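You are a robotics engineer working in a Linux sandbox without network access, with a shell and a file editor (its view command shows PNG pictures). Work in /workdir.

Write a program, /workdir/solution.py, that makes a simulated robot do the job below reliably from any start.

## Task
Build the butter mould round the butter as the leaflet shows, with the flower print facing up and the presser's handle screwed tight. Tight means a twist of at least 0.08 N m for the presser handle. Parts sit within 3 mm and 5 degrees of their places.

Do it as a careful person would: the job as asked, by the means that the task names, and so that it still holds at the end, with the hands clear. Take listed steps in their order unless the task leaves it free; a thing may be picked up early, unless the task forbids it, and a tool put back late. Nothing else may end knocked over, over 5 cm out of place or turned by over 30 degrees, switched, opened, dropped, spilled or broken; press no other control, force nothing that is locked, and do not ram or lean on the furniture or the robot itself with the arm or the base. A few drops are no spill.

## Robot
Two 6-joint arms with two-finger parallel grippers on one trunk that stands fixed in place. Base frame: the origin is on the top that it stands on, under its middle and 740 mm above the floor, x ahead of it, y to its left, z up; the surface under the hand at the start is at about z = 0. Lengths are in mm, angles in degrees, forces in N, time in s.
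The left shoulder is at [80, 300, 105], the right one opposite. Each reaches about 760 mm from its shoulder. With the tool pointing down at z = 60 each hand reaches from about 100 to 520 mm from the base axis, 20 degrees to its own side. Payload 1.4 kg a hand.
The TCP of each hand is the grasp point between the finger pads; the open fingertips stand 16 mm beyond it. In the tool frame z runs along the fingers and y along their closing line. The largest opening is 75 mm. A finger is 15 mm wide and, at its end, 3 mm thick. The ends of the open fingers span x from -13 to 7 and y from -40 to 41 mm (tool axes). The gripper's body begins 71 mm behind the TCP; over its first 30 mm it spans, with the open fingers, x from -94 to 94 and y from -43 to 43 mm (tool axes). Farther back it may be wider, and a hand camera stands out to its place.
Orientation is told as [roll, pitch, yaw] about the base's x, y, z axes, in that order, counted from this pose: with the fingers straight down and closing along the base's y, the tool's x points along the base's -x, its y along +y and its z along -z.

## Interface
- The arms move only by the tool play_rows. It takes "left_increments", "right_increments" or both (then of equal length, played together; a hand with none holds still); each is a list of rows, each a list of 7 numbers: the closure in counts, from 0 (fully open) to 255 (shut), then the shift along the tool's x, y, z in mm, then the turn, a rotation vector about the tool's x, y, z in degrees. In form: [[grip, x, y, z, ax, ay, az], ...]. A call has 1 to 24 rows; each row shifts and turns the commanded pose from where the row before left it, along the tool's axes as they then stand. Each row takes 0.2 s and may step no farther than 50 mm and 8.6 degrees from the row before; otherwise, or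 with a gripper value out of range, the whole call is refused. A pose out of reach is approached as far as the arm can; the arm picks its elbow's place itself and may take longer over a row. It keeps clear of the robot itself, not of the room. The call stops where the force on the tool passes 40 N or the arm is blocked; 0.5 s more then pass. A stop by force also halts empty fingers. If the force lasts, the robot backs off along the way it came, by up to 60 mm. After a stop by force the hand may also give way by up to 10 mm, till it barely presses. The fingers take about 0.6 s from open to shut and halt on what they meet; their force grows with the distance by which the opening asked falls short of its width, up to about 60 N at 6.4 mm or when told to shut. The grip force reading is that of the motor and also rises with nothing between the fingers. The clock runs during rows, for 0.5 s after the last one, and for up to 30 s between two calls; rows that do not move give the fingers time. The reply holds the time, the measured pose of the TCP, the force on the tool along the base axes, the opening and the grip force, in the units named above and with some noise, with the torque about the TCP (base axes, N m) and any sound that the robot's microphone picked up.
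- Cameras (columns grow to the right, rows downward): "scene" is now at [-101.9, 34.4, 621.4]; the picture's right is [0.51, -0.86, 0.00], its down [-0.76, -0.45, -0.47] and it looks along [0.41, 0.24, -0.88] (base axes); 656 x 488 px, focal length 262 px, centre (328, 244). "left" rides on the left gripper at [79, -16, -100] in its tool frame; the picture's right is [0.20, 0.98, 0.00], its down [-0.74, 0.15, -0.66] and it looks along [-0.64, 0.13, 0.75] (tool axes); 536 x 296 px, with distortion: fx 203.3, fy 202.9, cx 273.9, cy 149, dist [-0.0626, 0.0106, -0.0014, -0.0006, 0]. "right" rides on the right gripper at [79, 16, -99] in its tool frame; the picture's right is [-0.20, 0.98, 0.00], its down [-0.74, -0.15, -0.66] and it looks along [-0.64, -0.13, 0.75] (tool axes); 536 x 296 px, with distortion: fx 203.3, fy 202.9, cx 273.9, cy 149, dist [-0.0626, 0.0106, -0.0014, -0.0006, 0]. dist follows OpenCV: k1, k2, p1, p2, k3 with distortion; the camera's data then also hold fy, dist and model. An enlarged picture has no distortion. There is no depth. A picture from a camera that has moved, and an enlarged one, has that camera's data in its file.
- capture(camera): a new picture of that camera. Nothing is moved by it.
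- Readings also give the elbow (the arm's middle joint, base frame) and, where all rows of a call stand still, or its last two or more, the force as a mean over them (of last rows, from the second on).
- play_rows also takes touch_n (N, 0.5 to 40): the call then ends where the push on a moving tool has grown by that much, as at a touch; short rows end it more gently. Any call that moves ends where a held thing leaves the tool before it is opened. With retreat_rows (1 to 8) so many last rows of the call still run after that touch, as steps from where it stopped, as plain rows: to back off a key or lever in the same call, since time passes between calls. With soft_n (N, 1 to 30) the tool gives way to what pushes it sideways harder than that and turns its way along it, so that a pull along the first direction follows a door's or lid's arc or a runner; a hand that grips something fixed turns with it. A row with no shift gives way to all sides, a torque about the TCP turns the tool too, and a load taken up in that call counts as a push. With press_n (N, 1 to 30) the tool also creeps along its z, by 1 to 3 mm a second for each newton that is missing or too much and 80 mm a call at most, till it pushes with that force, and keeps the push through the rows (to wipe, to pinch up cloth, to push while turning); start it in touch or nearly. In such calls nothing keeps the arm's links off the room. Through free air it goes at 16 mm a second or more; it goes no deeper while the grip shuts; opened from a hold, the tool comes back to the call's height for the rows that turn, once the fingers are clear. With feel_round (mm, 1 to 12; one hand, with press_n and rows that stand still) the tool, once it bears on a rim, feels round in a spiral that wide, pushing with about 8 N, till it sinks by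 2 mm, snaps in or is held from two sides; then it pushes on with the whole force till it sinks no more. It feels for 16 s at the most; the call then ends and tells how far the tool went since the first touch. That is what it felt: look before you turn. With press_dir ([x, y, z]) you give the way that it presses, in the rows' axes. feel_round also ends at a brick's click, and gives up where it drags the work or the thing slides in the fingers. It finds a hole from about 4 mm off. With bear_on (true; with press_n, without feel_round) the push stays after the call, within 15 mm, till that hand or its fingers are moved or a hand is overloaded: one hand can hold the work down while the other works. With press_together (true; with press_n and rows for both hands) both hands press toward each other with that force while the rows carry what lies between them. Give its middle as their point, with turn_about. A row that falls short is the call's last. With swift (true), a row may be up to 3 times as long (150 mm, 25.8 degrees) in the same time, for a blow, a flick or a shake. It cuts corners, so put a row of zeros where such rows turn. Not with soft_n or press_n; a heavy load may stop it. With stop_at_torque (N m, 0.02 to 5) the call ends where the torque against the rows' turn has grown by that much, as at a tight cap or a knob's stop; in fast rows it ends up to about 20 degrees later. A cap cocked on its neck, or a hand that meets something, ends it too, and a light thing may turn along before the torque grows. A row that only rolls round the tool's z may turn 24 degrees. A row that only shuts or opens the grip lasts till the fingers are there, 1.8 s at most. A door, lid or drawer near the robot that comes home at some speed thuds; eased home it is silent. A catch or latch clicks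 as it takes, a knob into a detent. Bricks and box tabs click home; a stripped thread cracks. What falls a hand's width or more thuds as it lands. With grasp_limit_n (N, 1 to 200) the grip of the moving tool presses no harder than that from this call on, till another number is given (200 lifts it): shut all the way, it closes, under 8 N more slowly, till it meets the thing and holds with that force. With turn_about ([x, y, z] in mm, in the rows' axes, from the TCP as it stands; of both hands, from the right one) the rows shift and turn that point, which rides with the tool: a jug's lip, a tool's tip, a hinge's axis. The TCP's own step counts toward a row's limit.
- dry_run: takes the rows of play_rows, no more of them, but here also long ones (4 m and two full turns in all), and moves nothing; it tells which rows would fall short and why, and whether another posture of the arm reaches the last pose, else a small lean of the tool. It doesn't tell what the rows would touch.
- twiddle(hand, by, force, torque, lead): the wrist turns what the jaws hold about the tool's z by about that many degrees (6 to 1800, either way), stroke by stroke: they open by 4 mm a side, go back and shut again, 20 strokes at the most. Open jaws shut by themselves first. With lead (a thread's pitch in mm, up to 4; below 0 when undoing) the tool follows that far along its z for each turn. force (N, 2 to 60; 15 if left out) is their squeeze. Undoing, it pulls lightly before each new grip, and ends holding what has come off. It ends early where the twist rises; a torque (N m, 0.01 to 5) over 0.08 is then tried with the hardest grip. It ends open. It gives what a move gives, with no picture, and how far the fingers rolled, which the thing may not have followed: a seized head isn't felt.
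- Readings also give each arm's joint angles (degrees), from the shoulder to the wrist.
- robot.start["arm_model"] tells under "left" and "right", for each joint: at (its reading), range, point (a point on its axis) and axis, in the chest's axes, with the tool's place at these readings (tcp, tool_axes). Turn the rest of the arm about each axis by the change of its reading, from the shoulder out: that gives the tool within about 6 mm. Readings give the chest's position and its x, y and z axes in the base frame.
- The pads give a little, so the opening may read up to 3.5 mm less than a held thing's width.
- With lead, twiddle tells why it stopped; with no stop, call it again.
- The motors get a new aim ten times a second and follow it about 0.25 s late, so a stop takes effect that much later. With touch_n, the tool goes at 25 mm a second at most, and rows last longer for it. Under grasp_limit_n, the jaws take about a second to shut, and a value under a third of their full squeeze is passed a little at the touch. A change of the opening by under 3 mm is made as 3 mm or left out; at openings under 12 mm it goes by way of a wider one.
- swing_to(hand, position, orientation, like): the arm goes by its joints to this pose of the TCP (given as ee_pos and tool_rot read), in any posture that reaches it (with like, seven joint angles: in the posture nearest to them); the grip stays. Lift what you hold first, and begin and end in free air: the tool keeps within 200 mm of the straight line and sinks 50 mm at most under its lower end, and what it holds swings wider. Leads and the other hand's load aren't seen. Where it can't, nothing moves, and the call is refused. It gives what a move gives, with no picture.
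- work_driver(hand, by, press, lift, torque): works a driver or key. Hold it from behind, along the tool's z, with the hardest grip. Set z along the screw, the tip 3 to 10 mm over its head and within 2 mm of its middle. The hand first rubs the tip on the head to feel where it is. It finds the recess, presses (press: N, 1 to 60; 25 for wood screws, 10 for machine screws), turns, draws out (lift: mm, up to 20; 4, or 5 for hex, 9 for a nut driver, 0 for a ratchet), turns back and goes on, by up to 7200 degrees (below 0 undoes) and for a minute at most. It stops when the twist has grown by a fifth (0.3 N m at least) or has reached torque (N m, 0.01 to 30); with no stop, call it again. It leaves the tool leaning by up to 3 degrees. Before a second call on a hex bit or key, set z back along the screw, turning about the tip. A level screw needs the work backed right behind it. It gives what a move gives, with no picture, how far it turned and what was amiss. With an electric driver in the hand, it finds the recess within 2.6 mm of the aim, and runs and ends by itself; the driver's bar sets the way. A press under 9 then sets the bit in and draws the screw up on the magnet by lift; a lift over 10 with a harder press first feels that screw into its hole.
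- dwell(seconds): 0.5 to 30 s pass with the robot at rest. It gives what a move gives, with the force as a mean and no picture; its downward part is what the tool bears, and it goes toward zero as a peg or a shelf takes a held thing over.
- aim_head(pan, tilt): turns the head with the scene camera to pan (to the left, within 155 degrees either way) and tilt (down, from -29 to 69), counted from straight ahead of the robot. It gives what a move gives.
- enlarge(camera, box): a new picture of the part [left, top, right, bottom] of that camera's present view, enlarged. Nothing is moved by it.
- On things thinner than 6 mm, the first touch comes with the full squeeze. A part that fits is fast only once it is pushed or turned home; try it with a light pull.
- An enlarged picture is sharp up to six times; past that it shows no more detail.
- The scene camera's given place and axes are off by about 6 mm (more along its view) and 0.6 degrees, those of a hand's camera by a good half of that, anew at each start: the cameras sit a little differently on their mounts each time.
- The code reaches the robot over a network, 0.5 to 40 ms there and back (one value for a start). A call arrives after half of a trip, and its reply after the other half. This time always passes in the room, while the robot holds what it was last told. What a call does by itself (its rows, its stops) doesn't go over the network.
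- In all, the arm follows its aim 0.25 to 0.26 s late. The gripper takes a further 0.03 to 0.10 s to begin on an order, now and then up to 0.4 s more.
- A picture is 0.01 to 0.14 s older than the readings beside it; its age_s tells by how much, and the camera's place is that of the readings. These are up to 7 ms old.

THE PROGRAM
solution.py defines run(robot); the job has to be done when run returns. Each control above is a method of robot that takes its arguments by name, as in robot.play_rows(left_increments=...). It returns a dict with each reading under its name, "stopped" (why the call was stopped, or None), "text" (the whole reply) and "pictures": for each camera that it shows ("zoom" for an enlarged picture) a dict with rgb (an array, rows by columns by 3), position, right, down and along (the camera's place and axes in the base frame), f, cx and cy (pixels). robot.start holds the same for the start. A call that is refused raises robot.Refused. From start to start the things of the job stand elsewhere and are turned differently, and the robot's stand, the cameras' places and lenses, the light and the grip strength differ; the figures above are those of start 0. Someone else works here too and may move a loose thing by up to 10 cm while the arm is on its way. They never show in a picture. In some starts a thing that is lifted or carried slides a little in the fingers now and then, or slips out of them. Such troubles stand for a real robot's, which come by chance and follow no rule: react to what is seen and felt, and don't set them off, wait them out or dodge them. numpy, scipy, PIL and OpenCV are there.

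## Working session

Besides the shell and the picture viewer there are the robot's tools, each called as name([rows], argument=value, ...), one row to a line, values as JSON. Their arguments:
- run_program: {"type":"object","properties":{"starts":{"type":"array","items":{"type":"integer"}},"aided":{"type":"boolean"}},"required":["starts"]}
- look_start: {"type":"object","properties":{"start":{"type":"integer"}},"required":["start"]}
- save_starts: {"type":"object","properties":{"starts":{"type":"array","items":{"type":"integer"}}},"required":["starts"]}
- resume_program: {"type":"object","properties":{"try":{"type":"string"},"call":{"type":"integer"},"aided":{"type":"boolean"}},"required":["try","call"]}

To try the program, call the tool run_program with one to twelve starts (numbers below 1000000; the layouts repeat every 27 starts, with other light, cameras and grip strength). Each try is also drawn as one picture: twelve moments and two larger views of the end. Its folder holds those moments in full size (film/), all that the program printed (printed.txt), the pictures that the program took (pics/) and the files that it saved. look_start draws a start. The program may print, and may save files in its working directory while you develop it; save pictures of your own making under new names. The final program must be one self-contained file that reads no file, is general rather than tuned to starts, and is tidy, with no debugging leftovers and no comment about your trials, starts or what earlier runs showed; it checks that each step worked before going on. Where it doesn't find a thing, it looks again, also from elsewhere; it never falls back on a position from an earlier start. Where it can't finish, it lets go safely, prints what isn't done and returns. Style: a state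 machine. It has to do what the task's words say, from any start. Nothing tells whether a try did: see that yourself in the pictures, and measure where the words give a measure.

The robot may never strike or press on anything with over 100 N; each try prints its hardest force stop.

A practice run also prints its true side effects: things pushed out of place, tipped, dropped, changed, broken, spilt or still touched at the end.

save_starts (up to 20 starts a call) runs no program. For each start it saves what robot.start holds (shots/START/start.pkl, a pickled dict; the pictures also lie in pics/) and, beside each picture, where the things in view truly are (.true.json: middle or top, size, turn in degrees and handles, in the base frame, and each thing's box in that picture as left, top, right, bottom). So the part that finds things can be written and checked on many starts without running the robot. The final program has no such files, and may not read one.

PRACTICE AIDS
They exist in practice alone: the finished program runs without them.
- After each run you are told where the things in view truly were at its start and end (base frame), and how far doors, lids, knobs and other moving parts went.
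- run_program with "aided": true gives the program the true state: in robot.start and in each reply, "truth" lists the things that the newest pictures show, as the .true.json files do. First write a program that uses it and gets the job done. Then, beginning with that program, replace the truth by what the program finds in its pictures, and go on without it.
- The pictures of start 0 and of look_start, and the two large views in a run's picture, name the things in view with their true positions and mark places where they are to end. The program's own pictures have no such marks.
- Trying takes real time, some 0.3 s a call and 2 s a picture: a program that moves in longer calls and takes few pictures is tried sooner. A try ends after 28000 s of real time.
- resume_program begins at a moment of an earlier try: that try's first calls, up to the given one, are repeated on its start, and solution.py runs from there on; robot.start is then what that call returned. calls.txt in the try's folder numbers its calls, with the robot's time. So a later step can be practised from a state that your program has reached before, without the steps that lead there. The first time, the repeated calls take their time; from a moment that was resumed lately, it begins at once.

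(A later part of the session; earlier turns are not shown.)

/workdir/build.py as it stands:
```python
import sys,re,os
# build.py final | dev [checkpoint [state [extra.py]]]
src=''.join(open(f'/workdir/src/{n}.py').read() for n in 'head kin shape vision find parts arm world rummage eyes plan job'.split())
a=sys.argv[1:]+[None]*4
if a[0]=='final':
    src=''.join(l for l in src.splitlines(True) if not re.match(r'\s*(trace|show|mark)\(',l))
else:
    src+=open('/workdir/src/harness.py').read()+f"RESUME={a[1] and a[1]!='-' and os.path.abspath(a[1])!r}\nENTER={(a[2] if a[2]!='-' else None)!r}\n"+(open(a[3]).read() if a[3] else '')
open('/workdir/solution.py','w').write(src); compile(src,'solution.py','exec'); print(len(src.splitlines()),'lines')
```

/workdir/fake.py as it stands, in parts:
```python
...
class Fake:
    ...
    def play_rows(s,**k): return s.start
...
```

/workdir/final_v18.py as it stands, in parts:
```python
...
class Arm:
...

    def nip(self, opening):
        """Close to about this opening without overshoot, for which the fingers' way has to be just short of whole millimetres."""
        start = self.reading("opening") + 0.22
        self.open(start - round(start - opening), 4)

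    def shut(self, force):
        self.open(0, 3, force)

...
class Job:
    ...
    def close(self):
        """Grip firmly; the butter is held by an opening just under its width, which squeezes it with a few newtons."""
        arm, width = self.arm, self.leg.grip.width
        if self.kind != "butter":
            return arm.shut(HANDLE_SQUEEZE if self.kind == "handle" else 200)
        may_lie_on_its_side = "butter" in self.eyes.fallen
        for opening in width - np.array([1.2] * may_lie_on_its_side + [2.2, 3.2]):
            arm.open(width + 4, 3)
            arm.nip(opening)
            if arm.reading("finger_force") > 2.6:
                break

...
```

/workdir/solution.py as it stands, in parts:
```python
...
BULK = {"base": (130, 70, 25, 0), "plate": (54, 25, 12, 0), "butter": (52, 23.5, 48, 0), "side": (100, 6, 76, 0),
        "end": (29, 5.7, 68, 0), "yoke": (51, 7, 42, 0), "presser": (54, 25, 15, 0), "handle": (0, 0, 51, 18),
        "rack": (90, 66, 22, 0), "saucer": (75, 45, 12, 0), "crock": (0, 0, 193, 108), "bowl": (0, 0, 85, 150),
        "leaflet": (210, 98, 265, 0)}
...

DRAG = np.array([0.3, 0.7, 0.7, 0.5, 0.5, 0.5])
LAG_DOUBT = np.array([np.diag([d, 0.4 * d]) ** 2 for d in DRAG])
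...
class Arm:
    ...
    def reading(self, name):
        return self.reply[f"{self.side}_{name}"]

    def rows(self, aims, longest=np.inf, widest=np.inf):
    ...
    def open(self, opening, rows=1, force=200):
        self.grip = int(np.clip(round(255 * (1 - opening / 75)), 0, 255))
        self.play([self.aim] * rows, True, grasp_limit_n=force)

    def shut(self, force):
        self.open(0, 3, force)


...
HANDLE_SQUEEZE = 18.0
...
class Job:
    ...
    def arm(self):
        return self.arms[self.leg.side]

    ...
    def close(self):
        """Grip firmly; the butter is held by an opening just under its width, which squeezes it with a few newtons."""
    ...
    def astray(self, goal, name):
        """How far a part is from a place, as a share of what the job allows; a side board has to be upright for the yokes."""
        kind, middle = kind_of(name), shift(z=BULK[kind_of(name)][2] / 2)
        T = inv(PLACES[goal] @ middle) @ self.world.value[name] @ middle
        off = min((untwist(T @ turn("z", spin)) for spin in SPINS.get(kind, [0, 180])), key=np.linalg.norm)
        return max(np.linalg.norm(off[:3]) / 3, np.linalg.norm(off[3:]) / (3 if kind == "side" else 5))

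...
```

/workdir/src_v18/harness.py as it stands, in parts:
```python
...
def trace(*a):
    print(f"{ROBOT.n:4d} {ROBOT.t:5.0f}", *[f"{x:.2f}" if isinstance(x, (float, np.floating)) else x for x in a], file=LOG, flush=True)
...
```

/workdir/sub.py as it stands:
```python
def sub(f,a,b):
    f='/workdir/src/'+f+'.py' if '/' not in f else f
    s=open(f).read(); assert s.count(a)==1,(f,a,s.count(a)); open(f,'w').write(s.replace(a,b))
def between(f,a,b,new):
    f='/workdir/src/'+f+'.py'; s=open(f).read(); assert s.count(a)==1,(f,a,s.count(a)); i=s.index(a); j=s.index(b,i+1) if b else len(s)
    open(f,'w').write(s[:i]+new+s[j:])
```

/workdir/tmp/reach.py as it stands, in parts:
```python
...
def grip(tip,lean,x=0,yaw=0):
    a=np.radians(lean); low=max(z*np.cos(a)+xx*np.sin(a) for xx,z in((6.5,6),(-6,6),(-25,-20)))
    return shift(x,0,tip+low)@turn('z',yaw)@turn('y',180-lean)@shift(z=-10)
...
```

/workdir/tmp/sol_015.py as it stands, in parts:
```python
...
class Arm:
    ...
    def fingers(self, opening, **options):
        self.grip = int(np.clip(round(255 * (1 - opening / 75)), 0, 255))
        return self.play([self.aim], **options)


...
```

```bash
cd /workdir && cat > tmp/g8.py <<'E'
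import numpy as np
H='right'
def run(robot):
    def go(o, n=1, f=200):
        c=int(round(255*(1-o/75)))
        r = robot.play_rows(**{H+'_increments':[[c,0,0,0,0,0,0]]*n}, grasp_limit_n=f)
        r['asked']=75*(1-c/255)
        return r
    out=open('g.txt','w'); rng=np.random.default_rng(0); print('start',robot.start[H+'_opening'])
    for k in range(170):
        a=go(51,3); s0=a[H+'_opening']
        aim=s0-round(s0-rng.uniform(43.8,46.2))
        r=go(aim+rng.uniform(0.0,0.45),4)
        print(s0,'%.2f %.2f'%(aim,r['asked']),int(bool(r['stopped'])),r[H+'_opening'],r[H+'_finger_force'],round(r['time_s']-a['time_s'],1),file=out,flush=True)
        if r[H+'_finger_force']<0.4 and aim<45.5: return
E
cp tmp/g8.py solution.py; cat > tmp/g8a.py <<'E'
import numpy as np,sys,collections
a=np.loadtxt(sys.argv[1]); print(len(a)); D=collections.defaultdict(list)
for s0,aim,ask,st,q,F,t in a: D[(round(aim,1),round(ask,1))].append((st,q,F))
for k in sorted(D):
    v=np.array(D[k]); print(k[0],'%+.1f'%(k[1]-k[0]),'n',len(v),'stops',int(v[:,0].sum()),'open',v[:,1].min(),v[:,1].max(),'F',v[:,2].min(),v[:,2].max())
E
```

```text
(no output)
```

resume_program(try="073_start325", call=126)

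```text
start 325: the program ran to its end; ended at 144 s after 4 calls; force stops 0; side effects: bm butter broken; picture: runs/076_start325/film.png
truly, at the start (base frame, mm): butter mould base middle [309.0, 75.0, 18.0], turned -98.0 degrees; flower print plate middle [182.0, -327.0, 6.0], turned -25.0 degrees; chilled butter block middle [238.0, -162.0, 28.0], turned -111.0 degrees; grooved side board middle [416.0, 346.0, 46.0], turned -99.0 degrees; end board middle [318.0, 314.0, 42.0], turned -9.0 degrees; clamping yoke middle [345.0, 550.0, 21.0], turned -129.0 degrees; grooved side board middle [371.0, 353.0, 46.0], turned -99.0 degrees; end board middle [333.0, 406.0, 42.0], turned -9.0 degrees; clamping yoke middle [517.0, 483.0, 21.0], turned -102.0 degrees; presser plate middle [115.0, 10.0, 15.0], turned 73.0 degrees; presser handle middle [396.0, -113.0, 17.0], turned 37.0 degrees; milk setting bowl middle [444.0, -456.0, 42.0], turned -105.0 degrees; butter saucer middle [238.0, -162.0, 6.0], turned -111.0 degrees; leaflet middle [586.0, -85.0, 133.0], turned -101.0 degrees; board rack middle [371.0, 353.0, 11.0], turned -99.0 degrees
truly, at the end (base frame, mm): butter mould base middle [309.0, 75.0, 18.0], turned -98.0 degrees; flower print plate middle [310.0, 74.0, 34.0], turned -98.0 degrees; chilled butter block middle [237.0, -161.0, 28.0], turned -111.0 degrees; grooved side board middle [416.0, 346.0, 46.0], turned -99.0 degrees; end board middle [318.0, 314.0, 42.0], turned -9.0 degrees; clamping yoke middle [345.0, 550.0, 21.0], turned -129.0 degrees; grooved side board middle [371.0, 353.0, 46.0], turned -99.0 degrees; end board middle [333.0, 406.0, 42.0], turned -9.0 degrees; clamping yoke middle [517.0, 483.0, 21.0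], turned -102.0 degrees; presser plate middle [115.0, 10.0, 15.0], turned 73.0 degrees; presser handle middle [396.0, -113.0, 17.0], turned 37.0 degrees; butter saucer middle [238.0, -162.0, 6.0], turned -111.0 degrees; leaflet middle [586.0, -85.0, 133.0], turned -101.0 degrees; milk setting bowl middle [444.0, -456.0, 42.0], turned -105.0 degrees
start 50.5
```

```bash
cd /workdir && cp final_v17.py solution.py; python3 tmp/g8a.py runs/076_start325/g.txt
```

```text
2
43.8 +0.0 n 1 stops 0 open 43.7 43.7 F 0.1 0.1
45.5 +0.1 n 1 stops 0 open 45.9 45.9 F 0.0 0.0
```

```bash
cd /workdir
cat > tmp/g9.py <<'E'
import numpy as np,time
H='right'
def run(robot):
    sign=[1]
    def go(o, n=1, move=0):
        c=int(round(255*(1-o/75))); rows=[]
        for _ in range(n): sign[0]*=-1 if move else 1; rows.append([c,0,0,move*sign[0],0,0,0])
        r = robot.play_rows(**{H+'_increments':rows}, grasp_limit_n=200)
        r['asked']=75*(1-c/255)
        return r
    rd=lambda r:'%d %.1f %.1f'%(bool(r['stopped']),r[H+'_opening'],r[H+'_finger_force'])
    out=open('g.txt','w'); rng=np.random.default_rng(1); w=47
    for k in range(160):
        v=(1,2,3,0)[k//40]
        a=go(w+4,3); s0=a[H+'_opening']
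        aim=s0-round(s0-w+rng.uniform(1.3,3.0)); ask=aim+rng.uniform(-0.25,0.25)
        if v==0: r=A=B=go(ask,4)
        elif v==3: r=A=B=go(ask,6,0.3)
        else:
            r=go(ask,1,0.3); time.sleep(0.7); A=robot.dwell(seconds=0.5)
            B=go(ask if v==2 else A[H+'_opening'],5,0.3)
        print(v,'%.1f %.1f %+.1f %.1f'%(w,aim,r['asked']-aim,r['time_s']-a['time_s']),rd(r),rd(A),rd(B),file=out,flush=True)
        if B[H+'_finger_force']<0.4 and A[H+'_finger_force']<0.4: w=min(w,A[H+'_opening'])
E
cp tmp/g9.py solution.py
```

```text
(no output)
```

resume_program(try="073_start325", call=126)

```text
start 325: the program ran to its end; ended at 791 s after 480 calls; force stops 0; side effects: bm butter broken; bm butter is still touched; picture: runs/077_start325/film.png
truly, at the start (base frame, mm): butter mould base middle [309.0, 75.0, 18.0], turned -98.0 degrees; flower print plate middle [182.0, -327.0, 6.0], turned -25.0 degrees; chilled butter block middle [238.0, -162.0, 28.0], turned -111.0 degrees; grooved side board middle [416.0, 346.0, 46.0], turned -99.0 degrees; end board middle [318.0, 314.0, 42.0], turned -9.0 degrees; clamping yoke middle [345.0, 550.0, 21.0], turned -129.0 degrees; grooved side board middle [371.0, 353.0, 46.0], turned -99.0 degrees; end board middle [333.0, 406.0, 42.0], turned -9.0 degrees; clamping yoke middle [517.0, 483.0, 21.0], turned -102.0 degrees; presser plate middle [115.0, 10.0, 15.0], turned 73.0 degrees; presser handle middle [396.0, -113.0, 17.0], turned 37.0 degrees; milk setting bowl middle [444.0, -456.0, 42.0], turned -105.0 degrees; butter saucer middle [238.0, -162.0, 6.0], turned -111.0 degrees; leaflet middle [586.0, -85.0, 133.0], turned -101.0 degrees; board rack middle [371.0,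 353.0, 11.0], turned -99.0 degrees
truly, at the end (base frame, mm): butter mould base middle [309.0, 75.0, 18.0], turned -98.0 degrees; flower print plate middle [310.0, 74.0, 34.0], turned -98.0 degrees; chilled butter block middle [237.0, -159.0, 28.0], turned -111.0 degrees; grooved side board middle [416.0, 346.0, 46.0], turned -99.0 degrees; end board middle [318.0, 314.0, 42.0], turned -9.0 degrees; clamping yoke middle [345.0, 550.0, 21.0], turned -129.0 degrees; grooved side board middle [371.0, 353.0, 46.0], turned -99.0 degrees; end board middle [333.0, 406.0, 42.0], turned -9.0 degrees; clamping yoke middle [517.0, 483.0, 21.0], turned -102.0 degrees; presser plate middle [115.0, 10.0, 15.0], turned 73.0 degrees; presser handle middle [396.0, -113.0, 17.0], turned 37.0 degrees; butter saucer middle [238.0, -162.0, 6.0], turned -111.0 degrees; leaflet middle [586.0, -85.0, 133.0], turned -101.0 degrees; milk setting bowl middle [444.0, -456.0, 42.0], turned -105.0 degrees
```

```bash
cd /workdir && cp final_v17.py solution.py; awk '{ if($1==1||$1==2) s=$3" "$4" t"$5" "$6" "$10"/"$11">"$12" "$13"/"$14; else s=$3" "$4" "$12" "$13"/"$14; k=$1" w"$2; if(k!=p){printf "\nV%s: ",k;p=k} printf "%s | ",s}' runs/077_start325/g.txt
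```

```text
V1 w47.0: 44.5 +0.2 t1.5 1 44.0/8.4>0 44.0/7.8 | 45.1 +0.2 t0.9 0 45.6/2.5>0 45.6/3.1 | 45.5 +0.1 t1.5 0 45.6/0.1>0 45.6/0.1 | 
V1 w45.6: 42.6 +0.0 t1.1 0 42.8/0.3>0 42.8/0.7 | 43.6 -0.4 t1.0 0 43.7/0.0>0 43.7/0.1 | 
V1 w43.7: 40.7 -0.1 t1.0 1 40.6/6.1>0 40.6/6.5 | 41.4 +0.1 t0.9 0 40.6/6.5>0 40.6/5.6 | 41.7 +0.1 t0.7 0 41.9/1.9>0 41.9/2.0 | 42.0 +0.1 t0.9 0 42.2/1.0>0 42.2/1.1 | 42.0 -0.2 t0.7 0 40.6/6.3>0 40.6/6.3 | 41.4 -0.2 t1.1 0 40.3/6.8>0 40.3/7.1 | 41.4 +0.4 t0.9 0 41.9/2.2>0 41.9/1.8 | 40.7 +0.2 t0.9 1 40.9/0.1>0 40.9/0.0 | 
V1 w40.9: 39.0 -0.2 t0.9 0 39.1/0.2>0 39.1/0.7 | 39.0 +0.1 t0.9 0 39.1/0.0>0 39.1/0.1 | 
V1 w39.1: 37.1 -0.3 t1.0 1 36.6/7.2>0 36.6/7.2 | 36.8 +0.3 t1.0 0 37.5/3.8>0 37.5/4.1 | 36.4 +0.1 t1.0 1 36.0/0.1>0 36.0/0.1 | 
V1 w36.0: 35.0 +0.0 t0.9 0 35.0/0.0>0 35.0/0.0 | 
V1 w35.0: 33.1 -0.2 t0.9 1 32.2/8.5>0 32.2/8.6 | 32.4 +0.2 t0.7 0 33.2/5.0>0 33.2/4.3 | 33.1 -0.2 t1.0 1 32.5/7.3>0 32.5/7.5 | 32.7 -0.1 t1.1 1 32.2/10.2>0 32.2/10.2 | 32.4 +0.2 t0.7 0 32.9/4.6>0 32.9/4.4 | 33.1 +0.1 t1.0 0 33.5/2.6>0 33.5/3.1 | 32.4 +0.2 t1.5 1 32.2/9.9>0 32.2/9.6 | 33.1 +0.1 t0.7 0 32.5/7.2>0 32.5/7.4 | 33.7 -0.2 t0.9 0 32.5/6.6>0 32.5/8.2 | 32.7 +0.2 t0.7 0 33.2/4.2>0 33.2/4.0 | 32.1 -0.0 t1.0 1 32.5/0.0>0 32.5/0.1 | 
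V1 w32.5: 30.3 -0.3 t0.9 0 29.1/7.2>0 29.1/7.7 | 30.0 +0.0 t1.6 0 30.4/0.0>0 30.4/0.0 | 
V1 w30.4: 27.4 -0.0 t1.1 1 27.3/0.1>0 27.3/0.0 | 
V1 w27.3: 25.3 -0.0 t1.4 1 24.8/8.7>0 24.8/9.5 | 25.0 +0.3 t0.7 0 25.4/4.9>0 25.4/4.2 | 25.6 -0.0 t1.0 1 26.0/0.1>0 26.0/0.0 | 
V1 w26.0: 23.1 -0.2 t1.1 0 23.2/11.5>0 23.2/11.5 | 23.4 -0.2 t0.7 0 23.6/9.4>0 23.6/10.2 | 23.4 +0.1 t1.1 1 20.8/43.2>0 21.7/14.2 | 23.4 +0.1 t0.9 0 23.6/0.0>0 23.6/0.0 | 
V2 w23.6: 21.6 -0.1 t0.7 0 22.0/10.1>0 22.0/10.3 | 20.9 -0.0 t1.4 0 21.7/12.3>0 21.7/12.3 | 20.6 -0.3 t1.2 0 21.7/13.4>0 21.7/13.6 | 20.6 -0.3 t1.2 0 21.7/13.8>0 21.7/13.2 | 21.6 -0.1 t1.2 1 20.8/53.6>0 20.8/53.2 | 21.6 -0.1 t0.9 0 22.0/10.2>0 22.0/10.0 | 21.9 -0.1 t1.0 1 20.8/52.5>0 20.8/52.5 | 21.6 -0.1 t0.9 0 22.0/9.5>0 22.0/9.4 | 21.9 +0.2 t1.0 1 21.7/10.5>0 21.7/10.7 | 21.9 +0.2 t0.7 0 22.6/4.6>0 22.6/3.9 | 21.6 -0.1 t1.2 1 20.8/53.1>0 20.8/53.6 | 20.6 -0.0 t1.6 0 21.7/13.6>0 21.7/13.2 | 20.6 -0.0 t1.4 0 21.7/13.5>0 21.7/13.6 | 21.6 -0.1 t0.7 0 22.0/10.0>0 22.0/9.7 | 20.9 -0.0 t1.1 0 21.7/12.9>0 21.7/12.3 | 21.6 -0.1 t0.7 0 22.0/10.2>0 22.0/9.9 | 21.9 +0.2 t1.1 1 21.7/11.1>0 21.7/11.0 | 20.9 -0.3 t1.6 0 21.7/13.4>0 21.7/13.4 | 21.6 -0.1 t1.1 1 20.8/53.8>0 20.8/52.9 | 21.6 -0.1 t0.9 0 22.0/9.6>0 22.0/10.2 | 20.9 +0.3 t1.3 1 20.8/55.6>0 20.8/55.2 | 20.6 -0.0 t1.2 0 21.7/13.6>0 21.7/13.6 | 21.6 -0.1 t0.7 0 20.8/53.0>1 20.8/53.0 | 22.6 -0.2 t1.6 1 22.0/10.0>0 22.0/9.8 | 21.9 -0.1 t1.1 1 20.8/52.9>0 20.8/52.5 | 21.9 +0.2 t0.9 0 22.6/4.5>0 22.6/4.6 | 20.6 +0.3 t0.7 0 22.0/9.3>0 22.0/9.1 | 20.9 +0.3 t1.5 1 22.0/7.8>0 22.0/7.7 | 20.9 +0.3 t1.1 0 21.7/11.8>0 21.7/11.7 | 20.9 -0.0 t1.1 0 21.7/13.2>0 21.7/13.1 | 22.6 +0.0 t0.8 1 20.8/47.0>0 20.8/46.4 | 21.9 -0.1 t0.9 1 20.8/52.3>0 20.8/52.5 | 21.6 +0.2 t1.0 1 20.8/52.9>0 20.8/53.0 | 21.6 +0.2 t1.1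 1 20.8/53.4>0 20.8/52.9 | 21.6 -0.1 t1.2 1 20.8/53.4>0 20.8/53.6 | 20.6 -0.0 t1.1 0 21.7/13.2>0 21.7/12.9 | 21.6 +0.2 t0.7 0 22.0/9.8>1 22.0/9.0 | 21.9 +0.2 t1.0 1 21.7/10.7>0 21.7/10.3 | 21.9 -0.1 t1.0 1 20.8/53.6>0 20.8/53.2 | 21.6 +0.2 t1.1 1 20.8/52.5>0 20.8/53.3 | 
V3 w23.6: 21.6 +0.2 1 22.0/10.2 | 20.9 -0.0 0 21.7/11.4 | 21.9 -0.1 1 20.8/52.7 | 21.9 +0.2 0 22.6/4.7 | 21.6 +0.2 0 22.3/5.4 | 21.3 -0.1 1 20.8/54.8 | 21.6 -0.1 0 22.0/9.7 | 21.9 -0.1 1 20.8/52.6 | 21.9 -0.1 1 20.8/52.4 | 20.6 -0.0 0 21.7/12.9 | 20.6 -0.0 0 21.7/13.5 | 21.6 +0.2 1 20.8/52.6 | 22.6 +0.0 0 22.0/9.3 | 20.9 -0.0 0 21.7/11.3 | 20.9 -0.0 0 21.7/13.2 | 20.6 -0.0 0 21.7/12.8 | 21.6 +0.2 1 20.8/53.6 | 22.6 +0.0 1 22.0/8.5 | 21.9 -0.1 1 20.8/52.8 | 21.6 -0.1 1 20.8/53.8 | 21.6 -0.1 0 21.7/11.3 | 20.9 -0.0 0 21.7/13.2 | 20.6 -0.0 0 21.7/13.2 | 21.6 -0.1 1 20.8/53.6 | 20.6 -0.0 0 21.7/13.6 | 22.6 +0.3 0 22.9/1.8 | 20.9 +0.3 1 20.8/55.8 | 21.6 +0.2 1 20.8/52.7 | 22.6 -0.2 1 22.0/9.8 | 20.9 -0.0 0 21.7/12.6 | 21.6 +0.2 1 20.8/52.9 | 21.9 -0.1 1 22.0/9.8 | 21.9 +0.2 1 21.7/9.9 | 21.9 -0.1 1 20.8/53.0 | 22.6 -0.2 0 22.0/9.6 | 21.9 +0.2 1 22.0/10.4 | 21.9 +0.2 1 22.0/9.7 | 20.9 +0.3 1 20.8/55.4 | 21.6 +0.2 1 20.8/52.8 | 20.6 -0.3 0 21.7/13.0 | 
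V0 w23.6: 21.6 -0.1 1 20.8/53.4 | 22.6 +0.0 0 20.8/45.5 | 21.9 -0.1 1 20.8/53.1 | 21.6 -0.1 1 20.8/53.1 | 20.6 -0.0 0 21.7/13.1 | 21.6 -0.1 0 22.0/10.1 | 21.9 +0.2 1 21.7/11.0 | 21.9 -0.1 1 20.8/53.1 | 22.6 -0.2 1 22.0/9.1 | 21.9 -0.1 1 22.0/10.1 | 21.9 +0.2 1 22.0/10.1 | 21.9 -0.1 1 20.8/53.0 | 20.6 -0.3 0 21.4/18.3 | 22.3 +0.3 0 22.9/3.2 | 20.9 -0.0 1 22.0/8.7 | 21.9 -0.1 1 20.8/52.6 | 21.6 +0.2 1 20.8/52.2 | 21.6 -0.1 1 20.8/53.2 | 20.6 -0.0 0 21.7/13.5 | 22.6 -0.2 1 22.0/9.0 | 21.9 -0.1 1 20.8/52.3 | 21.6 +0.2 1 20.8/52.8 | 21.9 +0.2 0 22.6/4.2 | 20.6 +0.3 0 22.0/8.9 | 20.9 -0.0 0 21.7/12.8 | 21.6 -0.1 1 20.8/53.6 | 22.6 +0.3 0 22.9/1.5 | 20.9 +0.3 0 21.7/10.4 | 21.9 +0.2 0 22.6/4.4 | 22.6 -0.2 1 22.0/9.4 | 21.9 +0.2 1 21.7/11.0 | 20.9 -0.0 0 21.7/13.0 | 21.6 +0.2 1 20.8/51.9 | 20.6 -0.0 0 21.7/12.8 | 20.6 -0.3 0 21.7/13.3 | 21.6 +0.2 1 20.8/52.7 | 20.9 -0.0 0 21.7/11.3 | 21.9 +0.2 0 22.6/3.9 | 21.6 +0.2 1 20.8/52.6 | 22.6 -0.2 0 22.0/9.8 | 
```

```bash
cd /workdir && cmp solution.py final_v17.py
cat > tmp/g10.py <<'E'
import numpy as np,time
H='right'
def run(robot):
    def go(o, n=1):
        c=int(round(255*(1-o/75)))
        r = robot.play_rows(**{H+'_increments':[[c,0,0,0,0,0,0]]*n}, grasp_limit_n=200)
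        r['asked']=75*(1-c/255)
        return r
    rd=lambda r:'%s%.1f/%.1f'%('S' if r['stopped'] else '',r[H+'_opening'],r[H+'_finger_force'])
    out=open('g.txt','w'); rng=np.random.default_rng(1)
    for d in (0.6,0.9,1.2,1.5,1.8,2.1,2.4,2.7,3.0,3.3,3.6):
        go(66); a=go(58,3); r=go(a[H+'_opening']-d,4); print('air',d,rd(a),'%.1f'%r['asked'],rd(r),file=out,flush=True)
    for k in range(48):
        d=(1.7,2.0,2.3)[k%3]
        s0=go(54,3)[H+'_opening']+0.3
        a=go(s0-round(s0-48.2),4); r=go(a[H+'_opening']-d,4)
        print(d,rd(a),'%.1f'%r['asked'],rd(r),file=out,flush=True)
        if r[H+'_finger_force']<0.4 and r[H+'_opening']<46: return
E
cp tmp/g10.py solution.py
```

```text
(no output)
```

resume_program(try="073_start325", call=126)

```text
start 325: the program ran to its end; ended at 369 s after 177 calls; force stops 0; side effects: bm butter is still touched; picture: runs/078_start325/film.png
truly, at the start (base frame, mm): butter mould base middle [309.0, 75.0, 18.0], turned -98.0 degrees; flower print plate middle [182.0, -327.0, 6.0], turned -25.0 degrees; chilled butter block middle [238.0, -162.0, 28.0], turned -111.0 degrees; grooved side board middle [416.0, 346.0, 46.0], turned -99.0 degrees; end board middle [318.0, 314.0, 42.0], turned -9.0 degrees; clamping yoke middle [345.0, 550.0, 21.0], turned -129.0 degrees; grooved side board middle [371.0, 353.0, 46.0], turned -99.0 degrees; end board middle [333.0, 406.0, 42.0], turned -9.0 degrees; clamping yoke middle [517.0, 483.0, 21.0], turned -102.0 degrees; presser plate middle [115.0, 10.0, 15.0], turned 73.0 degrees; presser handle middle [396.0, -113.0, 17.0], turned 37.0 degrees; milk setting bowl middle [444.0, -456.0, 42.0], turned -105.0 degrees; butter saucer middle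 [238.0, -162.0, 6.0], turned -111.0 degrees; leaflet middle [586.0, -85.0, 133.0], turned -101.0 degrees; board rack middle [371.0, 353.0, 11.0], turned -99.0 degrees
truly, at the end (base frame, mm): butter mould base middle [309.0, 75.0, 18.0], turned -98.0 degrees; flower print plate middle [310.0, 74.0, 34.0], turned -98.0 degrees; chilled butter block middle [237.0, -162.0, 28.0], turned -111.0 degrees; grooved side board middle [416.0, 346.0, 46.0], turned -99.0 degrees; end board middle [318.0, 314.0, 42.0], turned -9.0 degrees; clamping yoke middle [345.0, 550.0, 21.0], turned -129.0 degrees; grooved side board middle [371.0, 353.0, 46.0], turned -99.0 degrees; end board middle [333.0, 406.0, 42.0], turned -9.0 degrees; clamping yoke middle [517.0, 483.0, 21.0], turned -102.0 degrees; presser plate middle [115.0, 10.0, 15.0], turned 73.0 degrees; presser handle middle [396.0, -113.0, 17.0], turned 37.0 degrees; butter saucer middle [238.0, -162.0, 6.0], turned -111.0 degrees; leaflet middle [586.0, -85.0, 133.0], turned -101.0 degrees; milk setting bowl middle [444.0, -456.0, 42.0], turned -105.0 degrees
```

```bash
cd /workdir && cp final_v17.py solution.py; f=$(ls -d runs/*_start325 | tail -1); awk '{printf "%s | ", $0} NR%4==0{print ""}' $f/g.txt
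```

```text
air 0.6 57.7/0.0 57.1 57.7/0.1 | air 0.9 57.7/0.1 56.8 57.7/0.0 | air 1.2 57.7/0.0 56.5 57.7/0.1 | air 1.5 57.7/0.1 56.2 57.7/0.0 | 
air 1.8 57.7/0.1 55.9 57.7/0.1 | air 2.1 57.7/0.1 55.6 54.6/0.0 | air 2.4 57.7/0.1 55.3 54.6/0.1 | air 2.7 57.7/0.0 55.0 54.6/0.0 | 
air 3.0 57.7/0.1 54.7 54.6/0.1 | air 3.3 57.7/0.0 54.4 54.6/0.1 | air 3.6 57.7/0.0 54.1 54.6/0.1 | 1.7 47.7/0.1 45.9 47.7/0.1 | 
2.0 47.7/0.0 45.6 45.3/3.5 | 2.3 48.0/0.0 45.6 45.6/2.0 | 1.7 47.7/0.0 45.9 47.7/0.1 | 2.0 47.7/0.0 45.6 45.3/3.8 | 
2.3 48.4/0.0 46.2 45.6/2.8 | 1.7 47.7/0.1 45.9 45.3/3.6 | 2.0 48.4/0.1 46.5 45.6/1.9 | 2.3 47.7/0.0 45.3 45.3/4.4 | 
1.7 48.4/0.1 46.8 48.4/0.1 | 2.0 48.4/0.1 46.5 45.6/3.1 | 2.3 47.7/0.0 45.3 45.3/3.1 | 1.7 48.4/0.0 46.8 48.4/0.2 | 
2.0 48.4/0.0 46.5 45.6/2.0 | 2.3 47.7/0.1 45.3 45.3/3.7 | 1.7 48.4/0.0 46.8 48.4/0.0 | 2.0 48.4/0.2 46.5 45.6/2.3 | 
2.3 47.7/0.2 45.3 45.3/4.1 | 1.7 48.4/0.0 46.8 48.4/0.0 | 2.0 48.4/0.1 46.5 45.6/2.7 | 2.3 47.7/0.0 45.3 45.3/3.4 | 
1.7 48.4/0.1 46.8 48.4/0.0 | 2.0 48.4/0.0 46.5 45.6/2.6 | 2.3 47.7/0.1 45.3 45.3/3.2 | 1.7 48.4/0.1 46.8 48.4/0.1 | 
2.0 48.4/0.1 46.5 45.6/2.1 | 2.3 47.7/0.0 45.3 45.3/3.9 | 1.7 48.4/0.0 46.8 48.4/0.0 | 2.0 48.4/0.0 46.5 45.6/2.8 | 
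2.3 47.7/0.1 45.3 45.3/3.8 | 1.7 48.4/0.1 46.8 48.4/0.1 | 2.0 48.4/0.0 46.5 45.6/2.9 | 2.3 47.7/0.0 45.3 45.3/3.8 | 
1.7 48.4/0.1 46.8 48.4/0.1 | 2.0 48.4/0.0 46.5 45.6/2.3 | 2.3 47.7/0.1 45.3 45.3/3.8 | 1.7 48.4/0.0 46.8 48.4/0.1 | 
2.0 48.4/0.1 46.5 45.6/2.2 | 2.3 47.7/0.1 45.3 45.3/3.6 | 1.7 48.4/0.1 46.8 48.4/0.1 | 2.0 48.4/0.1 46.5 45.6/2.9 | 
2.3 47.7/0.0 45.3 45.3/3.8 | 1.7 48.4/0.1 46.8 48.4/0.1 | 2.0 48.4/0.1 46.5 45.6/2.1 | 2.3 47.7/0.1 45.3 45.3/3.4 | 
1.7 48.4/0.1 46.8 48.4/0.0 | 2.0 48.4/0.2 46.5 45.6/2.1 | 2.3 47.7/0.0 45.3 45.3/3.5 | 
```

```bash
cd /workdir
PYTHONPATH=. python3 - <<'E'
from sub import *
between('arm','    def nip(self, opening):','    def shut(self, force):','''    def nip(self, opening):
        """Close to about this opening by two least steps, each asked for short, so that the fingers don't drive on into a soft thing."""
        self.open(opening + 2 * LEAST_STEP, 3)
        for _ in range(2):
            self.open(self.reading("opening") - 0.77 * LEAST_STEP, 4)

''')
sub('arm','DRAG = np.array([0.3','LEAST_STEP = 3.0\nDRAG = np.array([0.3')
sub('job','''[1.2] * may_lie_on_its_side + [2.2, 3.2]):
            arm.open(width + 4, 3)
''','''[1.4] * may_lie_on_its_side + [2.4, 2.9, 3.4]):
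''')
E
cat > tmp/g11.py <<'E'
import numpy as np,time
def run(robot):
    H='right' if robot.start['right_opening']>40 and abs(robot.start['right_joint angles'][0])<120 else 'left'
    def go(o, n=1):
        return robot.play_rows(**{H+'_increments':[[int(round(255*(1-o/75))),0,0,0,0,0,0]]*n}, grasp_limit_n=200)
    out=open('g.txt','w'); rng=np.random.default_rng(1)
    for k in range(110):
        rs=[go(rng.uniform(43.6,45.2)+6,3)]
        for _ in range(2): rs.append(go(rs[-1][H+'_opening']-2.31,4))
        print(*[r[H+'_opening'] for r in rs],rs[-1][H+'_finger_force'],sum(bool(r['stopped']) for r in rs),file=out,flush=True)
        if rs[-1][H+'_finger_force']<0.4 and rs[-1][H+'_opening']<46: return
E
cat > tmp/g11a.py <<'E'
import numpy as np,sys
for f in sys.argv[1:]:
    a=np.loadtxt(f,ndmin=2); print(f,len(a))
    for s in np.unique(a[:,0]):
        v=a[a[:,0]==s]; print(' ',s,'n',len(v),'mid',v[:,1].min(),v[:,1].max(),'end',v[:,2].min(),v[:,2].max(),'F',v[:,3].min(),v[:,3].max(),'stops',int(v[:,4].sum()))
E
cp tmp/g11.py solution.py
```

```text
(no output)
```

resume_program(try="073_start325", call=126)

```text
start 325: the program ran to its end; ended at 200 s after 48 calls; force stops 0; side effects: bm butter broken; picture: runs/079_start325/film.png
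truly, at the start (base frame, mm): butter mould base middle [309.0, 75.0, 18.0], turned -98.0 degrees; flower print plate middle [182.0, -327.0, 6.0], turned -25.0 degrees; chilled butter block middle [238.0, -162.0, 28.0], turned -111.0 degrees; grooved side board middle [416.0, 346.0, 46.0], turned -99.0 degrees; end board middle [318.0, 314.0, 42.0], turned -9.0 degrees; clamping yoke middle [345.0, 550.0, 21.0], turned -129.0 degrees; grooved side board middle [371.0, 353.0, 46.0], turned -99.0 degrees; end board middle [333.0, 406.0, 42.0], turned -9.0 degrees; clamping yoke middle [517.0, 483.0, 21.0], turned -102.0 degrees; presser plate middle [115.0, 10.0, 15.0], turned 73.0 degrees; presser handle middle [396.0, -113.0, 17.0], turned 37.0 degrees; milk setting bowl middle [444.0, -456.0, 42.0], turned -105.0 degrees; butter saucer middle [238.0, -162.0, 6.0], turned -111.0 degrees; leaflet middle [586.0, -85.0, 133.0], turned -101.0 degrees; board rack middle [371.0, 353.0, 11.0], turned -99.0 degrees
truly, at the end (base frame, mm): butter mould base middle [309.0, 75.0, 18.0], turned -98.0 degrees; flower print plate middle [310.0, 74.0, 34.0], turned -98.0 degrees; chilled butter block middle [238.0, -162.0, 28.0], turned -111.0 degrees; grooved side board middle [416.0, 346.0, 46.0], turned -99.0 degrees; end board middle [318.0, 314.0, 42.0], turned -9.0 degrees; clamping yoke middle [345.0, 550.0, 21.0], turned -129.0 degrees; grooved side board middle [371.0, 353.0, 46.0], turned -99.0 degrees; end board middle [333.0, 406.0, 42.0], turned -9.0 degrees; clamping yoke middle [517.0, 483.0, 21.0], turned -102.0 degrees; presser plate middle [115.0, 10.0, 15.0], turned 73.0 degrees; presser handle middle [396.0, -113.0, 17.0], turned 37.0 degrees; butter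 saucer middle [238.0, -162.0, 6.0], turned -111.0 degrees; leaflet middle [586.0, -85.0, 133.0], turned -101.0 degrees; milk setting bowl middle [444.0, -456.0, 42.0], turned -105.0 degrees
```

resume_program(try="066_start313", call=235)

```text
start 313: the program ran to its end; ended at 680 s after 330 calls; force stops 0; side effects: bm butter is still touched; picture: runs/080_start313/film.png
truly, at the start (base frame, mm): butter mould base middle [295.0, 129.0, 18.0], turned 154.0 degrees; flower print plate middle [199.0, -36.0, 6.0], turned -69.0 degrees; chilled butter block middle [405.0, -117.0, 28.0], turned 66.0 degrees; grooved side board middle [468.0, 354.0, 46.0], turned -104.0 degrees; end board middle [368.0, 330.0, 42.0], turned -14.0 degrees; clamping yoke middle [173.0, 460.0, 21.0], turned 141.0 degrees; grooved side board middle [424.0, 365.0, 46.0], turned -104.0 degrees; end board middle [390.0, 421.0, 42.0], turned -14.0 degrees; clamping yoke middle [418.0, 595.0, 21.0], turned -99.0 degrees; presser plate middle [225.0, -253.0, 15.0], turned 173.0 degrees; presser handle middle [341.0, -241.0, 17.0], turned -11.0 degrees; milk setting bowl middle [507.0, -406.0, 42.0], turned -103.0 degrees; butter saucer middle [412.0, -108.0, 6.0], turned -129.0 degrees; board rack middle [424.0, 365.0, 11.0], turned -104.0 degrees; leaflet middle [657.0, -20.0, 133.0], turned -102.0 degrees
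truly, at the end (base frame, mm): butter mould base middle [295.0, 129.0, 18.0], turned 154.0 degrees; flower print plate middle [295.0, 128.0, 34.0], turned -26.0 degrees; chilled butter block middle [296.0, 126.0, 64.0], turned 155.0 degrees; grooved side board middle [468.0, 354.0, 46.0], turned -104.0 degrees; end board middle [368.0, 330.0, 42.0], turned -14.0 degrees; clamping yoke middle [173.0, 460.0, 21.0], turned 141.0 degrees; grooved side board middle [424.0, 365.0, 46.0], turned -104.0 degrees; end board middle [390.0, 421.0, 42.0], turned -14.0 degrees; clamping yoke middle [418.0, 595.0, 21.0], turned -99.0 degrees; presser plate middle [225.0, -253.0, 15.0], turned 173.0 degrees; presser handle middle [341.0, -241.0, 17.0], turned -11.0 degrees; butter saucer middle [407.0, -100.0, 6.0], turned -126.0 degrees; board rack middle [424.0, 365.0, 11.0], turned -104.0 degrees; leaflet middle [657.0, -20.0, 133.0], turned -102.0 degrees
```

```bash
cd /workdir && cp final_v17.py solution.py; python3 tmp/g11a.py $(ls runs/079*/g.txt runs/080*/g.txt 2>/dev/null)
```

```text
runs/079_start325/g.txt 16
  49.6 n 3 mid 46.8 46.8 end 44.0 44.0 F 8.0 8.2 stops 0
  50.2 n 3 mid 47.1 47.1 end 45.0 45.3 F 0.0 5.0 stops 0
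  50.5 n 4 mid 47.4 47.7 end 45.0 45.3 F 3.3 4.1 stops 2
  50.8 n 1 mid 48.0 48.0 end 45.3 45.3 F 3.5 3.5 stops 0
  51.1 n 5 mid 48.0 48.0 end 45.6 45.6 F 2.6 2.8 stops 0
runs/080_start313/g.txt 110
  49.2 n 3 mid 46.6 46.6 end 44.8 44.8 F 6.1 6.6 stops 0
  49.4 n 5 mid 46.8 46.8 end 45.0 45.0 F 6.1 6.5 stops 0
  49.6 n 4 mid 46.8 46.8 end 45.0 45.2 F 5.2 6.4 stops 0
  49.8 n 7 mid 47.0 47.2 end 45.2 45.2 F 5.0 6.0 stops 2
  50.0 n 8 mid 47.2 47.2 end 45.2 45.2 F 5.2 5.6 stops 0
  50.2 n 12 mid 47.2 47.4 end 45.2 45.4 F 4.9 5.7 stops 0
  50.4 n 37 mid 47.4 47.6 end 45.4 45.6 F 3.9 5.4 stops 30
  50.6 n 2 mid 47.6 47.6 end 45.6 45.6 F 4.3 4.6 stops 0
  50.8 n 14 mid 47.6 47.8 end 45.6 45.6 F 3.6 4.7 stops 4
  51.0 n 6 mid 48.0 48.0 end 45.6 45.6 F 3.7 4.5 stops 6
  51.2 n 9 mid 48.0 48.2 end 45.8 45.8 F 3.2 3.6 stops 2
  51.4 n 2 mid 48.4 48.4 end 46.0 46.0 F 2.9 2.9 stops 0
  51.6 n 1 mid 48.4 48.4 end 46.0 46.0 F 3.3 3.3 stops 0
```

```bash
cd /workdir
PYTHONPATH=. python3 - <<'E'
from sub import *
between('arm','    def nip(self, opening):','    def shut(self, force):','''    def nip(self, width):
        """Close on a soft thing by two least steps, asking only for what sets each off, so that the fingers don't drive on into it."""
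        self.open(width + LEAST_STEP + 0.85, 3)
        for _ in range(2):
            start = self.reading("opening")
            for asked in start - np.array([1.9, 2.2, 2.5]):
                if self.reading("opening") > start - 1:
                    self.open(asked, 4)

''')
between('job','    def close(self):','    def astray(','''    def close(self):
        """Grip firmly, but the butter with only a few newtons; once it has fallen, it may lie with its height between the fingers."""
        arm = self.arm
        if self.kind != "butter":
            return arm.shut(HANDLE_SQUEEZE if self.kind == "handle" else 200)
        widest = BULK["butter"][2] if "butter" in self.eyes.fallen else self.leg.grip.width
        for width in np.arange(widest, self.leg.grip.width - 1, -0.3):
            arm.nip(width)
            trace("butter", width, arm.reading("opening"), arm.reading("finger_force"))
            if arm.reading("finger_force") > 2.8:
                break

''')
E
cat > tmp/g12.py <<'E'
import numpy as np,time
def run(robot):
    H='right' if abs(robot.start['right_joint angles'][0])<120 else 'left'
    S={}
    def go(o, n=1):
        S['r']=r=robot.play_rows(**{H+'_increments':[[int(round(255*(1-o/75))),0,0,0,0,0,0]]*n}, grasp_limit_n=200); S['s']+=bool(r['stopped'])
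    op=lambda:S['r'][H+'_opening']
    out=open('g.txt','w'); rng=np.random.default_rng(1)
    def nip(w):
        S['s']=0; go(w+3.85,3); os=[op()]
        for _ in range(2):
            s=op()
            for a in (1.9,2.2,2.5):
                if op()>s-1: go(s-a,4)
            os.append(op())
        F=S['r'][H+'_finger_force']; print(*os,F,S['s'],file=out,flush=True); return F
    for k in range(130):
        if nip(rng.uniform(46.6,47.4))<0.4 and op()<46: return
E
cp tmp/g12.py solution.py
```

```text
(no output)
```

resume_program(try="073_start325", call=126)

```text
start 325: the program ran to its end; ended at 800 s after 510 calls; force stops 0; side effects: bm butter is still touched; picture: runs/081_start325/film.png
truly, at the start (base frame, mm): butter mould base middle [309.0, 75.0, 18.0], turned -98.0 degrees; flower print plate middle [182.0, -327.0, 6.0], turned -25.0 degrees; chilled butter block middle [238.0, -162.0, 28.0], turned -111.0 degrees; grooved side board middle [416.0, 346.0, 46.0], turned -99.0 degrees; end board middle [318.0, 314.0, 42.0], turned -9.0 degrees; clamping yoke middle [345.0, 550.0, 21.0], turned -129.0 degrees; grooved side board middle [371.0, 353.0, 46.0], turned -99.0 degrees; end board middle [333.0, 406.0, 42.0], turned -9.0 degrees; clamping yoke middle [517.0, 483.0, 21.0], turned -102.0 degrees; presser plate middle [115.0, 10.0, 15.0], turned 73.0 degrees; presser handle middle [396.0, -113.0, 17.0], turned 37.0 degrees; milk setting bowl middle [444.0, -456.0, 42.0], turned -105.0 degrees; butter saucer middle [238.0, -162.0, 6.0], turned -111.0 degrees; leaflet middle [586.0, -85.0, 133.0], turned -101.0 degrees; board rack middle [371.0, 353.0, 11.0], turned -99.0 degrees
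truly, at the end (base frame, mm): butter mould base middle [309.0, 75.0, 18.0], turned -98.0 degrees; flower print plate middle [310.0, 74.0, 34.0], turned -98.0 degrees; chilled butter block middle [238.0, -162.0, 28.0], turned -111.0 degrees; grooved side board middle [416.0, 346.0, 46.0], turned -99.0 degrees; end board middle [318.0, 314.0, 42.0], turned -9.0 degrees; clamping yoke middle [345.0, 550.0, 21.0], turned -129.0 degrees; grooved side board middle [371.0, 353.0, 46.0], turned -99.0 degrees; end board middle [333.0, 406.0, 42.0], turned -9.0 degrees; clamping yoke middle [517.0, 483.0, 21.0], turned -102.0 degrees; presser plate middle [115.0, 10.0, 15.0], turned 73.0 degrees; presser handle middle [396.0, -113.0, 17.0], turned 37.0 degrees; butter saucer middle [238.0, -162.0, 6.0], turned -111.0 degrees; leaflet middle [586.0, -85.0, 133.0], turned -101.0 degrees; milk setting bowl middle [444.0, -456.0, 42.0], turned -105.0 degrees
```

resume_program(try="073_start315", call=80)

```text
start 315: the program ran to its end; ended at 695 s after 464 calls; force stops 0; side effects: bm butter is still touched; picture: runs/082_start315/film.png
truly, at the start (base frame, mm): butter mould base middle [259.0, -223.0, 18.0], turned -85.0 degrees; flower print plate middle [112.0, -468.0, 6.0], turned 134.0 degrees; chilled butter block middle [433.0, -261.0, 24.0], turned 134.0 degrees; grooved side board middle [259.0, 90.0, 46.0], turned -76.0 degrees; end board middle [180.0, 23.0, 42.0], turned 14.0 degrees; clamping yoke middle [411.0, -161.0, 21.0], turned -61.0 degrees; grooved side board middle [214.0, 79.0, 46.0], turned -76.0 degrees; end board middle [158.0, 114.0, 42.0], turned 14.0 degrees; clamping yoke middle [252.0, 272.0, 21.0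], turned 50.0 degrees; presser plate middle [156.0, -606.0, 15.0], turned 25.0 degrees; presser handle middle [406.0, -690.0, 17.0], turned -177.0 degrees; butter saucer middle [392.0, -450.0, 6.0], turned -82.0 degrees; cream crock middle [548.0, 298.0, 97.0], turned -82.0 degrees; board rack middle [214.0, 79.0, 11.0], turned -76.0 degrees; leaflet middle [651.0, -146.0, 133.0], turned -89.0 degrees; milk setting bowl middle [666.0, -645.0, 42.0], turned -82.0 degrees
truly, at the end (base frame, mm): butter mould base middle [259.0, -223.0, 18.0], turned -85.0 degrees; flower print plate middle [258.0, -224.0, 34.0], turned -86.0 degrees; chilled butter block middle [432.0, -261.0, 24.0], turned 135.0 degrees; grooved side board middle [259.0, 90.0, 46.0], turned -76.0 degrees; end board middle [180.0, 23.0, 42.0], turned 14.0 degrees; clamping yoke middle [411.0, -161.0, 21.0], turned -61.0 degrees; grooved side board middle [214.0, 79.0, 46.0], turned -76.0 degrees; end board middle [158.0, 114.0, 42.0], turned 14.0 degrees; clamping yoke middle [252.0, 272.0, 21.0], turned 50.0 degrees; presser plate middle [156.0, -606.0, 15.0], turned 25.0 degrees; presser handle middle [406.0, -690.0, 17.0], turned -177.0 degrees; butter saucer middle [392.0, -450.0, 6.0], turned -82.0 degrees; leaflet middle [651.0, -146.0, 133.0], turned -89.0 degrees; board rack middle [214.0, 79.0, 11.0], turned -76.0 degrees
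```

```bash
cd /workdir && cp final_v17.py solution.py; python3 tmp/g11a.py $(ls runs/081*/g.txt runs/082*/g.txt 2>/dev/null)
```

```text
runs/081_start325/g.txt 130
  50.2 n 17 mid 47.1 47.4 end 44.6 45.0 F 3.8 6.1 stops 1
  50.5 n 22 mid 47.4 47.7 end 45.0 45.3 F 3.2 4.5 stops 0
  50.8 n 37 mid 47.7 48.0 end 45.3 45.6 F 2.7 4.0 stops 0
  51.1 n 48 mid 48.0 48.4 end 45.6 45.9 F 2.0 3.6 stops 0
  51.5 n 6 mid 48.4 48.7 end 45.9 45.9 F 1.9 2.6 stops 0
runs/082_start315/g.txt 130
  50.2 n 9 mid 47.2 47.3 end 45.0 45.2 F 4.0 4.9 stops 0
  50.4 n 12 mid 47.3 47.3 end 45.2 45.2 F 4.1 4.9 stops 0
  50.6 n 16 mid 47.5 47.5 end 45.2 45.4 F 3.5 4.7 stops 0
  50.8 n 32 mid 47.7 47.9 end 45.4 45.4 F 2.9 4.3 stops 0
  50.9 n 11 mid 47.9 48.1 end 45.4 45.5 F 2.5 3.5 stops 0
  51.1 n 23 mid 48.1 48.2 end 45.5 45.7 F 2.2 3.4 stops 0
  51.3 n 17 mid 48.2 48.2 end 45.7 45.7 F 2.3 3.1 stops 0
  51.5 n 6 mid 48.4 48.4 end 45.7 45.9 F 2.0 2.9 stops 0
  51.7 n 4 mid 48.6 48.6 end 45.9 46.1 F 1.6 2.4 stops 0
```

```bash
cd /workdir && python3 build.py final && python3 lint.py | head -1 && cp solution.py final_v18.py && cp src/*.py src_v18/ && diff final_v17.py final_v18.py
```

```text
2528 lines
longest [138, 138, 139, 140, 140] 131122
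731a732
> LEAST_STEP = 3.0
856a858,866
>     def nip(self, width):
>         """Close on a soft thing by two least steps, asking only for what sets each off, so that the fingers don't drive on into it."""
>         self.open(width + LEAST_STEP + 0.85, 3)
>         for _ in range(2):
>             start = self.reading("opening")
>             for asked in start - np.array([1.9, 2.2, 2.5]):
>                 if self.reading("opening") > start - 1:
>                     self.open(asked, 4)
> 
2107,2108c2117,2118
<         """Grip firmly; the butter is held by an opening just under its width, which squeezes it with a few newtons."""
<         arm, width = self.arm, self.leg.grip.width
---
>         """Grip firmly, but the butter with only a few newtons; once it has fallen, it may lie with its height between the fingers."""
>         arm = self.arm
2111,2115c2121,2124
<         may_lie_on_its_side = "butter" in self.eyes.fallen
<         for opening in width - np.array([1.1] * may_lie_on_its_side + [1.9, 2.5, 3.1]):
<             arm.open(width + 3)
<             arm.open(opening, 4)
<             if arm.reading("finger_force") > 2.6:
---
>         widest = BULK["butter"][2] if "butter" in self.eyes.fallen else self.leg.grip.width
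>         for width in np.arange(widest, self.leg.grip.width - 1, -0.3):
>             arm.nip(width)
>             if arm.reading("finger_force") > 2.8:
```

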